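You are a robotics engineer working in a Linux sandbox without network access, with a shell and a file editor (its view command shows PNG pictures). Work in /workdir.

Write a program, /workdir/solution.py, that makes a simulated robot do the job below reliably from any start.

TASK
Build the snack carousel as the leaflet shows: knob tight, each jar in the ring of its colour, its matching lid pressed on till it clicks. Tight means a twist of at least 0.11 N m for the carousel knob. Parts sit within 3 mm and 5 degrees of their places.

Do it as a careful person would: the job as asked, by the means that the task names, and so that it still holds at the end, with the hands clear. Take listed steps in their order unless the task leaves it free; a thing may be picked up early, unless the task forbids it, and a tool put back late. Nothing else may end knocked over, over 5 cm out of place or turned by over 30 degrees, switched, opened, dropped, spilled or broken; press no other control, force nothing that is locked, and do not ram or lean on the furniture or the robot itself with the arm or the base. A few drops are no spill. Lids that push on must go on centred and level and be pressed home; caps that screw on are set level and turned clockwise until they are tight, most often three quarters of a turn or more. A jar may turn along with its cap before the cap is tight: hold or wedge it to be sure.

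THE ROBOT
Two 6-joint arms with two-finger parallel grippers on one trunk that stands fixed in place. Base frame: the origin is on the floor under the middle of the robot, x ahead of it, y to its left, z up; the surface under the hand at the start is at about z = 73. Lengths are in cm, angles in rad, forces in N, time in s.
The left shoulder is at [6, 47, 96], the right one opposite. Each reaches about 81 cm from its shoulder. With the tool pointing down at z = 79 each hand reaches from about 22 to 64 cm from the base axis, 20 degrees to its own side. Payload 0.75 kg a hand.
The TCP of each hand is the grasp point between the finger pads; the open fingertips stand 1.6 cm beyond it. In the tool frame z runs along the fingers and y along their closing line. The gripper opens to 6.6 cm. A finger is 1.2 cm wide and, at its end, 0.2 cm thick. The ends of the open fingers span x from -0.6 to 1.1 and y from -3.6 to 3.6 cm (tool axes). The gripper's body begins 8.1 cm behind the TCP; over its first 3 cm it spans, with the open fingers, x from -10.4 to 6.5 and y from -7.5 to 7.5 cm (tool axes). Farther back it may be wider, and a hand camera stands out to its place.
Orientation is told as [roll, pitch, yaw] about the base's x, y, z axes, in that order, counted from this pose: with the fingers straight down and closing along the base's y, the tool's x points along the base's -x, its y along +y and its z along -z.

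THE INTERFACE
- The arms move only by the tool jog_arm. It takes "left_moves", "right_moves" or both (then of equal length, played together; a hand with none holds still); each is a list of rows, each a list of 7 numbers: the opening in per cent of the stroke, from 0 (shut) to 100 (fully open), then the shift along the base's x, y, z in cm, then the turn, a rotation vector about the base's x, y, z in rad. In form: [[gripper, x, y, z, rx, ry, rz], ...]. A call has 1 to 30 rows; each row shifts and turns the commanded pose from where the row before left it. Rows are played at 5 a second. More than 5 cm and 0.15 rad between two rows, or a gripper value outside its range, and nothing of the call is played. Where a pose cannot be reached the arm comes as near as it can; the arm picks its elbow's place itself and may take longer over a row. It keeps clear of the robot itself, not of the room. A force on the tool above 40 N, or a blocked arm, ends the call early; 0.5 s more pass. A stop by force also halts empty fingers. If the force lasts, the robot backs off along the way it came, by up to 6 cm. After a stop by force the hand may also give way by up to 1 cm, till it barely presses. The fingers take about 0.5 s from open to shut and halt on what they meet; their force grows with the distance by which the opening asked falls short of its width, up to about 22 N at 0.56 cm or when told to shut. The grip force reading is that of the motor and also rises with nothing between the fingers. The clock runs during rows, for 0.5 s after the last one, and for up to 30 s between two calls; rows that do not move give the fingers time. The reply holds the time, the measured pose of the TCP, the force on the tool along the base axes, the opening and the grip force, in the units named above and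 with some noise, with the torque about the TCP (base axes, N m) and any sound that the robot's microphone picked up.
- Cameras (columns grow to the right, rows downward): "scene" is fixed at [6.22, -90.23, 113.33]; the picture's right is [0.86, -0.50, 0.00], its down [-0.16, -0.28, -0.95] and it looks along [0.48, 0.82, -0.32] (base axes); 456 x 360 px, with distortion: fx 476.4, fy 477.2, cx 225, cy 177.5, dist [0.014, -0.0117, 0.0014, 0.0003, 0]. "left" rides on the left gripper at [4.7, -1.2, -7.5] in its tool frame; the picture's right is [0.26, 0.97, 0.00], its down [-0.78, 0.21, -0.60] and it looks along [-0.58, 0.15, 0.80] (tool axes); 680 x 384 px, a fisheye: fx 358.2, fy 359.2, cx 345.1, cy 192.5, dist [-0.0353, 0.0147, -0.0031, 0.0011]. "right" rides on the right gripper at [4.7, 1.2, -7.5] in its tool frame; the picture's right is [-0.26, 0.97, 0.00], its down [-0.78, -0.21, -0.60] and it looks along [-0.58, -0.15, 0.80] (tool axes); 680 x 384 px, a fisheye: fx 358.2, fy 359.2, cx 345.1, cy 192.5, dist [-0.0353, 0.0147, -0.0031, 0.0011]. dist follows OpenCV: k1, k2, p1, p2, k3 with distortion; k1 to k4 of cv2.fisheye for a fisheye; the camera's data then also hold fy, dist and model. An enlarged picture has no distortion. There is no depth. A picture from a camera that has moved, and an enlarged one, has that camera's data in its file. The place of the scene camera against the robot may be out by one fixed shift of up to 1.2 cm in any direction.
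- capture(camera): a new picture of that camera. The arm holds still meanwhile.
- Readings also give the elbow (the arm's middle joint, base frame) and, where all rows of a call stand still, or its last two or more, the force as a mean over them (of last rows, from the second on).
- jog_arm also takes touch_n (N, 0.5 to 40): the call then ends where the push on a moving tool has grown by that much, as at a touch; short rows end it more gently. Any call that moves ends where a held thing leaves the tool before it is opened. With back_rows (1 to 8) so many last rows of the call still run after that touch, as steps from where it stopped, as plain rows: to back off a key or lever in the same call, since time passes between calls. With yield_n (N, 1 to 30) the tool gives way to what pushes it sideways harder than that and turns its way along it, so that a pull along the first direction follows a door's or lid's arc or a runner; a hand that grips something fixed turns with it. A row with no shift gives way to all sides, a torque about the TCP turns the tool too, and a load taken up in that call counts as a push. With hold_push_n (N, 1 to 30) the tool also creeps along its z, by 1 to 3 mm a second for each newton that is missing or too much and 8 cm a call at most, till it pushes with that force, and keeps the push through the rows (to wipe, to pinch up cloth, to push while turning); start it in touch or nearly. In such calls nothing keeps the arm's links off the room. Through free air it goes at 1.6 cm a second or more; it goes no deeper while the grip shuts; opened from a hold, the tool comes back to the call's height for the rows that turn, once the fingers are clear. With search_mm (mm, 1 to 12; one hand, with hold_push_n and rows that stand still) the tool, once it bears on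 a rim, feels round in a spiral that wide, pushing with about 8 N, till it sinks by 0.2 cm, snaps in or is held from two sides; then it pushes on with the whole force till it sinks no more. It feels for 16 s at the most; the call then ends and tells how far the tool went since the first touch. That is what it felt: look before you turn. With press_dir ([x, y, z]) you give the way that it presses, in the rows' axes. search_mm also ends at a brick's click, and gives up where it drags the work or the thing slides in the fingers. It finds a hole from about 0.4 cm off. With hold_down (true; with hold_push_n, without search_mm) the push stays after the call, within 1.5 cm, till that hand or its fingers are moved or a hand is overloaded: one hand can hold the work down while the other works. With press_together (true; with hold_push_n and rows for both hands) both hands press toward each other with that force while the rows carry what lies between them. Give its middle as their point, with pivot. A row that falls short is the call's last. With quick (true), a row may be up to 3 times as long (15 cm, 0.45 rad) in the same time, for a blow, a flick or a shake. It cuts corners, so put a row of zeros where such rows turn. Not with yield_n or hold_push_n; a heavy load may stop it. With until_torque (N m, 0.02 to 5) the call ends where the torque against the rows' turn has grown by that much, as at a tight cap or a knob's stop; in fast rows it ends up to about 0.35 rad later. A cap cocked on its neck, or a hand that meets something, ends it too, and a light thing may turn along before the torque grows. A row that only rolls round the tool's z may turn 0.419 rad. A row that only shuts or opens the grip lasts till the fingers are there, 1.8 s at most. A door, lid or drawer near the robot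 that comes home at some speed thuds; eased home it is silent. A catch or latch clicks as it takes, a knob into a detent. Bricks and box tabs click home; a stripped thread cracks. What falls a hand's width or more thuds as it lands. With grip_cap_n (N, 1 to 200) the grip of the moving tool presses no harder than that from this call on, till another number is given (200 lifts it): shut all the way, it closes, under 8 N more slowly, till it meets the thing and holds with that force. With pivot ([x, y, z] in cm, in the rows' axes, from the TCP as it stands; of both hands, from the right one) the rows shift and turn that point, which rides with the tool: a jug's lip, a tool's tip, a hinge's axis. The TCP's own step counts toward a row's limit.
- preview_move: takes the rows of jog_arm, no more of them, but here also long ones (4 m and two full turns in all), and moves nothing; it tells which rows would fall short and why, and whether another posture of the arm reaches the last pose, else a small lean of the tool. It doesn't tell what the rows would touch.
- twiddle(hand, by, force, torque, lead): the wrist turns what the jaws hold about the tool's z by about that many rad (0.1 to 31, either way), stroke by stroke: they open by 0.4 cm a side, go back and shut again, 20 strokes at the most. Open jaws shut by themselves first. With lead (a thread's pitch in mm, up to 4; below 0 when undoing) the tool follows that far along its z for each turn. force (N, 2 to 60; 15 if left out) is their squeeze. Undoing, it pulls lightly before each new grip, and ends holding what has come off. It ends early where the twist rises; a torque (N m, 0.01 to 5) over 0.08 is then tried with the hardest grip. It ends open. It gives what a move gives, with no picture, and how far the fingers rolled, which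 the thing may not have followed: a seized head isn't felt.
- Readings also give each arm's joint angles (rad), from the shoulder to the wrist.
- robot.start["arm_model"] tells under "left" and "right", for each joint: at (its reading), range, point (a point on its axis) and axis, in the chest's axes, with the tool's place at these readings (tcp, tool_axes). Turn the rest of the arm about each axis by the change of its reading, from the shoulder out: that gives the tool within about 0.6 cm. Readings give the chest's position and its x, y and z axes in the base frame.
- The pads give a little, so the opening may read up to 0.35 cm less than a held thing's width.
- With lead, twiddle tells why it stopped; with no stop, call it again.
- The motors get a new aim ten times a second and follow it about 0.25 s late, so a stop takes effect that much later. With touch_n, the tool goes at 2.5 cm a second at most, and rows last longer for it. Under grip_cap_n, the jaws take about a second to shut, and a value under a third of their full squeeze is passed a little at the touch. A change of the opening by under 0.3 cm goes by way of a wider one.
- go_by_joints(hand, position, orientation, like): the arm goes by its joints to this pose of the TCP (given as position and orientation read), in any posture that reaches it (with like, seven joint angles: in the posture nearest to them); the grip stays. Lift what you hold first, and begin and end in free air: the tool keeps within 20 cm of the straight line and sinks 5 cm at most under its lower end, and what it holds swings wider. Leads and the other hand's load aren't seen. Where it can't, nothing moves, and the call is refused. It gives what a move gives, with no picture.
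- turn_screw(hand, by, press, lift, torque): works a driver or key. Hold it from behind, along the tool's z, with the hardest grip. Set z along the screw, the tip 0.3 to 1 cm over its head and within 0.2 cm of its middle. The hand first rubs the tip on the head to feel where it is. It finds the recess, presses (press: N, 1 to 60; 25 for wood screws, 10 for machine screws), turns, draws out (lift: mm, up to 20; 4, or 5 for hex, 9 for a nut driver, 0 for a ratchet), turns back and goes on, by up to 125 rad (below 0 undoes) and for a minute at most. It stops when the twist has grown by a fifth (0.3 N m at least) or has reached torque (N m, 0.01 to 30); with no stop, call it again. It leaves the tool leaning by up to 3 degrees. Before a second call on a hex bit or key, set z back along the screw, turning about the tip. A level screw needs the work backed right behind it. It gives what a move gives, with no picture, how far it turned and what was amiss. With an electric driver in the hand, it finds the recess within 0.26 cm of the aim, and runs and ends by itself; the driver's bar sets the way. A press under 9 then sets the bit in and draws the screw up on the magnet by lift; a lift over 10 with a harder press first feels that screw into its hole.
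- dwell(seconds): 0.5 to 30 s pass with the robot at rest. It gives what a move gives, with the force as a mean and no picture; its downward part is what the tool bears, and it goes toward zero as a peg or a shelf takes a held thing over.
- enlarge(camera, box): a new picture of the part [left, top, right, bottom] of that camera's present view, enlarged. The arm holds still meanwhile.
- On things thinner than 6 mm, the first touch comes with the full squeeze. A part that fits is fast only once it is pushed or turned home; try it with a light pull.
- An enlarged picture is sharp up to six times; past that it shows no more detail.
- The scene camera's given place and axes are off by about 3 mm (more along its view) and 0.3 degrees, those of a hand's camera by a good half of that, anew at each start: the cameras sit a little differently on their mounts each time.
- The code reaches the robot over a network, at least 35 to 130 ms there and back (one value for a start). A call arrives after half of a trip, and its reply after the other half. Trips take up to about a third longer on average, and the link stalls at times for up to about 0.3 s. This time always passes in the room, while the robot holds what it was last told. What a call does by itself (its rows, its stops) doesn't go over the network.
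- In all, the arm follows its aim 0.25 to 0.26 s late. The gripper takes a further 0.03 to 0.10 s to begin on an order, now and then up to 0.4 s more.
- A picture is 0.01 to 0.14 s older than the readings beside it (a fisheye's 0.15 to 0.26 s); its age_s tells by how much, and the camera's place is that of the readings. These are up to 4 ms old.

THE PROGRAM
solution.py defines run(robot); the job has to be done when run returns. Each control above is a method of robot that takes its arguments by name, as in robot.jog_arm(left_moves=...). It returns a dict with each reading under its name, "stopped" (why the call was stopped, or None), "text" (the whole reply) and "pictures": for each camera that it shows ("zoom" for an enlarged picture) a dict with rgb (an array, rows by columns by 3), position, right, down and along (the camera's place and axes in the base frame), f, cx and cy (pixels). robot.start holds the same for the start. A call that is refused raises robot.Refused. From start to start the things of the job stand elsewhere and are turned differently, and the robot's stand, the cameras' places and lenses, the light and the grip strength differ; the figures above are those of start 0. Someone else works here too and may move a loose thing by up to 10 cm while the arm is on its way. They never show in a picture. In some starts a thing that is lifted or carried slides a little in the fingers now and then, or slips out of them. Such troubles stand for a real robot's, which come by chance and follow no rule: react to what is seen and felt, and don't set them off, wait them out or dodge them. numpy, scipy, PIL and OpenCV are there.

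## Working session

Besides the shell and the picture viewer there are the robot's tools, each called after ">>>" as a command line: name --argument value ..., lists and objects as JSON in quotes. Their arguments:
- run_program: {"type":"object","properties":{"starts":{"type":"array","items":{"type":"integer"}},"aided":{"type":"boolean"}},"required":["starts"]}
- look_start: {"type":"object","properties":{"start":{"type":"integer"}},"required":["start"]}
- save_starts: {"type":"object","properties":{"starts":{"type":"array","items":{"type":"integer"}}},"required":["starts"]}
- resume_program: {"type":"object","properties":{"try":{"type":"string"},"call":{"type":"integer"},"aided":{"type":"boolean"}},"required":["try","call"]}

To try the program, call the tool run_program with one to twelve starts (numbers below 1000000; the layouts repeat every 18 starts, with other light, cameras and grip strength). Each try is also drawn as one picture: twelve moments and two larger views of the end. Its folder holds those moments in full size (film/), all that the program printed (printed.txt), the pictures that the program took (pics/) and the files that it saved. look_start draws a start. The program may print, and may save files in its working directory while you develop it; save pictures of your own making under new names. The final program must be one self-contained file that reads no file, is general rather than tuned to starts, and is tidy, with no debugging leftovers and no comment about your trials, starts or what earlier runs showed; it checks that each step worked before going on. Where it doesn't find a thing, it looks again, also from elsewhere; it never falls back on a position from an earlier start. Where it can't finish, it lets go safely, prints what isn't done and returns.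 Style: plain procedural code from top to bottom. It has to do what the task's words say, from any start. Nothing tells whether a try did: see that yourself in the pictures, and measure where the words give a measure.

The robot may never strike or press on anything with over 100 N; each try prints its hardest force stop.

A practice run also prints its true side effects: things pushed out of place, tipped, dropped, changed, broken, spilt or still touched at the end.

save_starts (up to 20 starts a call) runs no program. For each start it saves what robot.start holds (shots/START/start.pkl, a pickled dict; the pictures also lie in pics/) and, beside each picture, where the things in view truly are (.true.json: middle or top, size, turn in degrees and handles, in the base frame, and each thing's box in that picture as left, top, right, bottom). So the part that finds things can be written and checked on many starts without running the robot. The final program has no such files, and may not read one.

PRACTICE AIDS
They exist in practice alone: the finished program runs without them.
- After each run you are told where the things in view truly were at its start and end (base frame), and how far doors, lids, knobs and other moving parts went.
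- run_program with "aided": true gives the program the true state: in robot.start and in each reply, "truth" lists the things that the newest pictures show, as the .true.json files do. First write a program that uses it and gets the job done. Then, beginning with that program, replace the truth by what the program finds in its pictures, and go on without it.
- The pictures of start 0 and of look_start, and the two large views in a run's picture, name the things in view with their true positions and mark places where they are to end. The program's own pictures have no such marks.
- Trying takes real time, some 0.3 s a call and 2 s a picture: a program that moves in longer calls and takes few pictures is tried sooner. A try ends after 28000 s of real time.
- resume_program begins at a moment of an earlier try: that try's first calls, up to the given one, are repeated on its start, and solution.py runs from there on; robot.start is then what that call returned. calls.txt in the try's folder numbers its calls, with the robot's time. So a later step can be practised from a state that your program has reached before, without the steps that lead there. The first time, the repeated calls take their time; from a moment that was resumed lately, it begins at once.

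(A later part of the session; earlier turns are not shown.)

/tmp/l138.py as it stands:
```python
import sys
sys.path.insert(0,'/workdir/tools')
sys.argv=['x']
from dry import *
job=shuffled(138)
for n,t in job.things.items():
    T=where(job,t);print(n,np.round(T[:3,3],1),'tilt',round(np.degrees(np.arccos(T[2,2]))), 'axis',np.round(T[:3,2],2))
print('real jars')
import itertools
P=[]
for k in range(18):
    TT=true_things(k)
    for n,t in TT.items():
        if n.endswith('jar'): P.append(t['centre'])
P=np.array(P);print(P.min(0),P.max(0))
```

```bash
cd /workdir && wc -l src/*.py
```

```text
  110 src/01_head.py
   93 src/02_geometry.py
  144 src/03_filter.py
  277 src/04_vision.py
  240 src/04b_finding.py
  215 src/05_motion.py
  173 src/06_planning.py
  485 src/07_skills.py
 1737 total
```

```bash
cd /workdir/tools && sed -i 's/np.arccos(T\[2,2\])/np.arccos(min(1,T[2,2]))/' /tmp/l138.py && OMP_NUM_THREADS=1 python3 /tmp/l138.py
```

```text
board [48.5  5.  73.9] tilt 0 axis [0. 0. 1.]
base [52.   5.  73.9] tilt 0 axis [0. 0. 1.]
turntable [50.8 30.9 73.9] tilt 0 axis [0. 0. 1.]
red lid [ 37.6 -19.3  73.9] tilt 0 axis [0. 0. 1.]
yellow lid [ 48.  -40.5  73. ] tilt 0 axis [0. 0. 1.]
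green lid [35.8  6.  73.9] tilt 0 axis [0. 0. 1.]
blue lid [36.2 -9.4 73.9] tilt 0 axis [0. 0. 1.]
purple lid [ 69.3 -29.   73. ] tilt 0 axis [0. 0. 1.]
red jar [ 65.6 -38.7  73. ] tilt 0 axis [0. 0. 1.]
yellow jar [ 57.3 -12.9  73.9] tilt 0 axis [0. 0. 1.]
green jar [63.9 -9.8 73.9] tilt 0 axis [0. 0. 1.]
blue jar [ 63.  -20.4  73.9] tilt 0 axis [0. 0. 1.]
purple jar [ 78.2 -21.8  75.7] tilt 90 axis [-0.5   0.87  0.  ]
bearing [28.  -2.4 73. ] tilt 0 axis [0. 0. 1.]
column [37.6 -0.  73.9] tilt 0 axis [0. 0. 1.]
knob [28.8 40.8 73. ] tilt 0 axis [0. 0. 1.]
real jars
[ 27.4 -46.9  75.7] [76.2  7.8 77.4]
```

```bash
cd /workdir && cat src/06_planning.py && sed -n 330,485p src/07_skills.py
```

```text
# ---------------------------------------------------------------- planning
# The parts are round, so a hand may take one from any side and set it down from any other.
# Only the lean of the fingers against the part's axis stays as it is.

def unspun(pose):
    """The pose without its turn about its own axis."""
    if tilt_of(pose) > 2.6:
        return unspun(pose @ OVERTURNED) @ OVERTURNED
    return make_pose(pose[:3, 3], turn(unit(np.cross(UP, pose[:3, 2])) * tilt_of(pose)))


def azimuth_of(tool):
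    return wrap(heading(tool[..., :3, 1]) - np.pi / 2)


def grip_at(thing, pose, azimuth, lean):
    """The tool's pose when it pinches the thing, which has this pose."""
    height, depth = thing.pinch
    return unspun(pose) @ leaning(height * UP, azimuth, lean) @ make_pose([-PAD_MIDDLE, 0, depth - FINGERTIP])


def backed_off(tool, share=1.0):
    return tool @ raised(-share * STAND_OFF * np.clip(-tool[..., 2, 2], 0.6, 1))


def crowding(gaps):
    return np.where(gaps > 0.1, 2 * np.clip(1.3 - gaps, 0, 2) ** 2, np.inf)


def likeness(azimuths, others):
    return sum(np.exp(-2 * wrap(azimuths - other) ** 2) for other in others)


def grip_costs(job, arm, thing, pose, rise, slack):
    """How ill each lean (rows) and azimuth (columns) serves to hold the thing here, to lift it and to leave it."""
    tools = grip_at(thing, pose, *np.meshgrid(AZIMUTHS, LEANS))
    poses = [tools, backed_off(tools, 0.5), backed_off(tools), raised(rise / 2) @ tools, raised(rise) @ tools]
    joints = readings_for(job, arm, np.array(poses))
    joints[:, ~np.isfinite(joints).all((0, 3))] = np.nan
    opening = min(thing.width + slack, STROKE)
    balls, ignore = hand_balls(arm, opening), [thing.name]
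    gaps = np.minimum(clearance(job, arm, joints, balls[4:], ignore),
                      clearance(job, arm, joints, balls[:4], ignore, 2) + 0.3).min(0)
    tips = grid([-0.1, 0.75], [-opening / 2 - 0.4, opening / 2 + 0.4], [FINGERTIP], [0])
    gaps[clearance(job, arm, joints[0], tips, job.things) < 0] = 0
    return strain(joints).max(0) + crowding(gaps)


def seat_of(job, thing):
    """What is to carry the thing, and the pose that it is to have in the room."""
    if thing.kind == "jar":
        carrier, spot = job.things["turntable"], RING_PLACES[COLOURS.index(thing.colour)]
    else:
        carrier, spot = job.things[thing.colour + " jar" if thing.colour else "base"], (0, 0)
    return carrier, where(job, carrier) @ make_pose([*spot, SEATS[thing.kind][0]])


def seat_costs(job, arm, thing):
    return grip_costs(job, arm, thing, seat_of(job, thing)[1], SEATS[thing.kind][1] + HOVER, 0.8)


def note_turn(thing, angle):
    """Notes that the thing has turned about the upright."""
    thing.anchor = thing.anchor @ spun(angle)


def off_front(job, arm, thing):
    """The angle round the spindle from the side that faces the arm to the thing's seat."""
    middle = where(job, job.things["base"])[:3, 3]
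    return wrap(heading(seat_of(job, thing)[1][:3, 3] - middle) - heading(arm.shoulder - middle))


def plan_for(job, arm, thing, waiting=()):
    """The cheapest way to bring the thing to its seat: how to take it, and how to turn the turntable first."""
    taking = grip_costs(job, arm, thing, where(job, thing), 3, 1.4) + 1.2 * LEANS[:, None] ** 2
    taking += 0.7 * likeness(AZIMUTHS, thing.sides_tried)
    options = [(3.5 + taking, None)]
    angles = wrap(np.arange(-2, 3) * 0.63 - off_front(job, arm, thing)) if thing.colour else []
    for angle in [0, *angles]:
        note_turn(job.things["turntable"], angle)
        setting = seat_costs(job, arm, thing)
        bother = 0.7 * (angle != 0) + 0.1 * abs(angle) + sum(0.12 * (abs(off_front(job, arm, other)) > 1)
                                                             for other in waiting)
        note_turn(job.things["turntable"], -angle)
        if thing.kind == "knob":
            bother += 0.25 * np.maximum(7 - (setting < 2).sum(1, keepdims=True), 0)
        options.append((taking + setting.min(1, keepdims=True) + bother + 9 * (np.abs(LEANS[:, None]) > 0.72), angle))
    costs, angle = min(options, key=lambda option: option[0].min())
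    lean, azimuth = np.unravel_index(costs.argmin(), costs.shape)
    return Record(arm=arm, cost=costs.min(), way=(AZIMUTHS[azimuth], LEANS[lean]), angle=angle,
                  in_two_goes=angle is None, pinch=thing.pinch)


def arms_for(job, thing):
    """Both arms, first the one on the thing's side of the job."""
    return list(job.arms.values())[::-1 if thing.colour else 1]


def best_plan(job, thing, waiting=()):
    """The plan for the nearer arm; where that does badly, with a shallower grip or for the other arm."""
    usual, (near, far) = GRIPS[thing.kind][:2], arms_for(job, thing)
    ways = [(near, usual), (far, usual)] + [(near, pinch) for pinch in FAR_JAR_GRIPS if thing.kind == "jar"]
    plans = []
    for number, (arm, pinch) in enumerate(ways):
        if all(plan.cost > 3.5 + number for plan in plans):
            thing.pinch = pinch
            plans.append(plan_for(job, arm, thing, waiting))
            plans[-1].cost += number
    plan = min(plans, key=lambda plan: plan.cost)
    thing.pinch = plan.pinch
    return plan


def free_spot(job, arm, thing):
    """A pose on the board, upright if the grip allows, with room all round, and an azimuth to set the thing there."""
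    places = carry(where(job, job.things["board"]), grid(np.arange(-12, 13, 2.0), np.arange(-32, 33, 2.0), [0]))
    room = np.min([distance_to(job, other, places + UP) for other in job.things.values()
                   if other.known and other.kind != "board" and other is not thing], 0) - size_of(thing)[0]
    reach = norm((places - arm.shoulder)[:, :2], axis=1)
    order = np.argsort(0.15 * np.abs(reach - 52) - np.minimum(room, 6))
    places = places[order[room[order] > 1.5]]
    lying = [pose for place in places[:180:15] for pose, _ in fallen_stances(job, thing, place)[:6]]
    for pose in [*make_pose(places[:60:3]), *lying]:
        costs = grip_costs(job, arm, thing, pose, 3, 1.0)
        if costs[lean_number(job, arm)].min() < 4 and costs[np.abs(LEANS) < 1].min() < 4:
            return pose, AZIMUTHS[costs[lean_number(job, arm)].argmin()]
    raise Setback(f"there is no room to set down the {thing.name}")


def lean_number(job, arm):
    """Which of the leans the hand has against the thing that it holds."""
    tool = inv(where(job, arm.held)) @ where(job, arm)
    return np.abs(np.arctan2(-tool[2, 0], -tool[2, 2]) - LEANS).argmin()


def viewpoint(job, arm, thing, place, distance, used):
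    """A pose of the tool from which its camera sees the thing at this place well, from a side not used before."""
    azimuths, leans = grid(AZIMUTHS, np.arange(-5, 36, 10) * DEGREE).T
    eye = arm.camera[:3, 3]
    tools = leaning(place, azimuths, leans) @ make_pose(-eye - distance * unit(2.5 * UP - eye))
    joints = readings_for(job, arm, tools)
    costs = strain(joints) + 0.3 * norm(joints - arm.aim, axis=1) + np.abs(leans - 0.25)
    costs[clearance(job, arm, joints, load_balls(job, arm)) < 2.6] = np.inf
    sight = np.linspace(place, carry(tools, eye[None])[:, 0], 14, axis=1)[:, 2:]
    for other in job.things.values():
        if other.known and other is not thing and size_of(other)[0] < 5:
            costs += distance_to(job, other, sight).min(1) < 1
    costs += 3 * likeness(azimuths, [azimuth_of(pose) for pose in used])
    if not np.isfinite(costs.min()):
        raise Setback(f"the {arm.name} hand has no view of the {thing.name}")
    return tools[costs.argmin()]


def plan_sweep(job, arm, angle):
    """Poses in which the shut fingers, set between two rings, draw the turntable round by up to this angle."""
    turntable = where(job, job.things["turntable"])
    front = heading(arm.shoulder - turntable[:3, 3])
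    gaps = wrap(heading(turntable[:3, 0]) + np.arange(36, 360, 72) * DEGREE - front)
    gap, share, lean = grid(gaps, [1, 0.75, 0.5, 0.35, 0.2], np.array([15, 25, 35]) * DEGREE).T
    along = gap + np.linspace(0, angle, 12)[:, None] * share
    tools = (make_pose(turntable[:3, 3]) @ spun(front + along) @ leaning([9.3, 0, 0.5], np.pi - 0.2 * along, lean)
             @ make_pose([-0.76, 0, -FINGERTIP]))
    joints = readings_for(job, arm, np.concatenate([raised(2) @ tools[:1], tools]))
    balls = hand_balls(arm, 0)
    riding = [thing.name for thing in job.things.values() if thing.carrier]
    room = np.minimum(clearance(job, arm, joints[:2], balls, ["turntable"]).min(0),
                      clearance(job, arm, joints, balls, riding).min(0))
    costs = strain(joints).max(0) + crowding(room) + 3 * (1 - share)
    if not np.isfinite(costs.min()):
        raise Setback("the fingers do not reach the turntable")
    return tools[:, costs.argmin()], angle * share[costs.argmin()]


    make_way_for(job, arm)
    for _ in range(6):
        angle = wrap(goal - heading(where(job, turntable)[:3, 0]))
        if abs(angle) < 0.12:
            return
        tools, swept = plan_sweep(job, arm, angle)
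        arm.grip = 2
        travel(job, arm, raised(1.5) @ tools[0])
        look(job, arm)
        for height in np.arange(0, -1.3, -0.3):
            glide(job, arm, raised(height) @ tools[0], 0.3, False)
            if held_back(job, arm) > 0.28:
                break
        follow(job, arm, readings_for(job, arm, raised(height) @ tools), 0.7, False)
        note_turn(turntable, swept)
        note_touch(job)
        loosen(job, turntable.slot, doubt_of(0, 0.02, 0, 0.1))
        view_carousel(job, arm)
    raise Setback("the turntable does not turn")


def view_carousel(job, arm):
    """Takes a fresh look at the base and what is on it, wherever that has got to."""
    base, turntable = job.things["base"], job.things["turntable"]
    top, used = turntable if turntable.done else base, []
    while top.name not in view(job, arm, top, 26, used):
        if len(used) == 3:
            raise Setback("the carousel is not to be seen")
        used.append(where(job, arm))
        loosen(job, loose_slot(top), doubt_of(0.5 if len(used) == 1 else 4, 0, 0, 0.4))


# ----------------------------------------------------------------- the job

def fit_held(job, arm):
    """Brings the held part to its seat and lets go of it there."""
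    thing = arm.held
    costs = seat_costs(job, arm, thing)[lean_number(job, arm)]
    if not np.isfinite(costs.min()):
        raise Setback(f"the {thing.name} lies badly in the fingers")
    azimuths = stroke_azimuths(costs) if thing.kind == "knob" else AZIMUTHS[[costs.argmin()]]
    bring_over(job, arm, azimuths[0])
    if thing.kind == "knob":
        start_thread(job, arm, azimuths)
    else:
        {"jar": drop_into_ring, "lid": press_on}.get(thing.kind, slide_down)(job, arm, azimuths[0])
    let_go(job, arm, seat_of(job, thing)[0])


def fetch(job, waiting):
    """Takes up whichever of the waiting parts is the handiest. One that is awkward to hold is first set aside."""
    for thing in waiting:
        job.at_work = thing
        find(job, thing)
    if all(map(is_lost, waiting)):
        raise Setback(f"the {job.at_work.name} is nowhere to be seen")
    plan, thing = min(((best_plan(job, thing, waiting), thing) for thing in waiting if not is_lost(thing)),
                      key=lambda pair: pair[0].cost + pair[1].setbacks * 0.3)
    job.at_work = thing
    if not np.isfinite(plan.cost):
        raise Setback(f"no hand can take the {thing.name}")
    if plan.angle:
        turn_turntable(job, plan.arm, plan.angle)
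    take(job, plan.arm, thing, plan.way)
    if plan.in_two_goes:
        set_aside(job, plan.arm)
        thing.setbacks += 1


def busy_arm(job):
    """The arm that holds something, or else the one that moved last."""
    return next((arm for arm in job.arms.values() if arm.held), job.mover)


def advance(job, waiting):
    """Does what comes next for the waiting parts."""
    arm, knob = busy_arm(job), job.things["knob"]
    if arm.held:
        fit_held(job, arm)
        if job.at_work is not knob:
            check_seated(job, arm, job.at_work)
    elif knob in waiting and knob.carrier:
        tighten(job, job.arms["left"], knob)
        check_seated(job, job.arms["left"], knob)
    else:
        fetch(job, waiting)


def recover(job):
    """Frees the fingers after a setback, and takes a fresh look at the carousel and at the part."""
    arm, thing = busy_arm(job), job.at_work
    at_carousel = norm((where(job, arm) - where(job, job.things["base"]))[:2, 3]) < 16
    if arm.held and thing.setbacks % 2 == 0:
        set_aside(job, arm)
    elif arm.held:
        arm, = (other for other in job.arms.values() if other is not arm)
    elif arm.grip == 0:
        set_grip(job, arm, arm.opening + 1)
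    if not job.carousel_seen if busy_arm(job).held else at_carousel:
        note_touch(job)
        view_carousel(job, arm)
    used = []
    while not is_lost(thing) and not busy_arm(job).held:
        loosen(job, thing.slot, doubt_of(0.4, 0, 0) if thing.resting else doubt_of(0.4, 0.1))
        if thing.name in view(job, arms_for(job, thing)[0], thing, 22, used):
            break
        used.append(where(job, job.mover))
        if len(used) == 2:
            lose(job, thing)


def fit_all(job, names):
    """Fits these parts, in any order, and tries again after a setback."""
    things, troubled = [job.things[name] for name in names], False
    while waiting := [thing for thing in things if not thing.done]:
        if any(thing.setbacks >= TRIES for thing in waiting):
            raise Setback(f"the {job.at_work.name} could not be fitted")
        try:
            if troubled:
                recover(job)
            else:
                advance(job, waiting)
            troubled = False
        except Setback as setback:
            print(f"Setback: {setback}.")
            job.at_work.setbacks += 1
            troubled = not troubled


def withdraw(job):
    """Sets down what a hand still holds, and takes both hands clear of the work."""
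    for arm in sorted(job.arms.values(), key=lambda arm: arm is not job.mover):
        try:
            if arm.held:
                set_aside(job, arm)
            if arm.grip == 0:
                set_grip(job, arm, arm.opening + 1)
            park(job, arm)
        except Setback as setback:
            print(f"The {arm.name} hand could not withdraw: {setback}.")


def build(job):
    try:
        survey(job)
        for names in STEPS:
            fit_all(job, names)
    except Setback as setback:
        print(f"Giving up: {setback}.")
    withdraw(job)
    undone = [name for names in STEPS for name in names if not job.things[name].done]
    print(f"Not done: {', '.join(undone)}." if undone else "The carousel is built.")


def run(robot):
    build(new_job(robot))
```

```bash
cd /workdir
cmp solution.py tmp/solution_v3.py && echo same
```

```text
same
```

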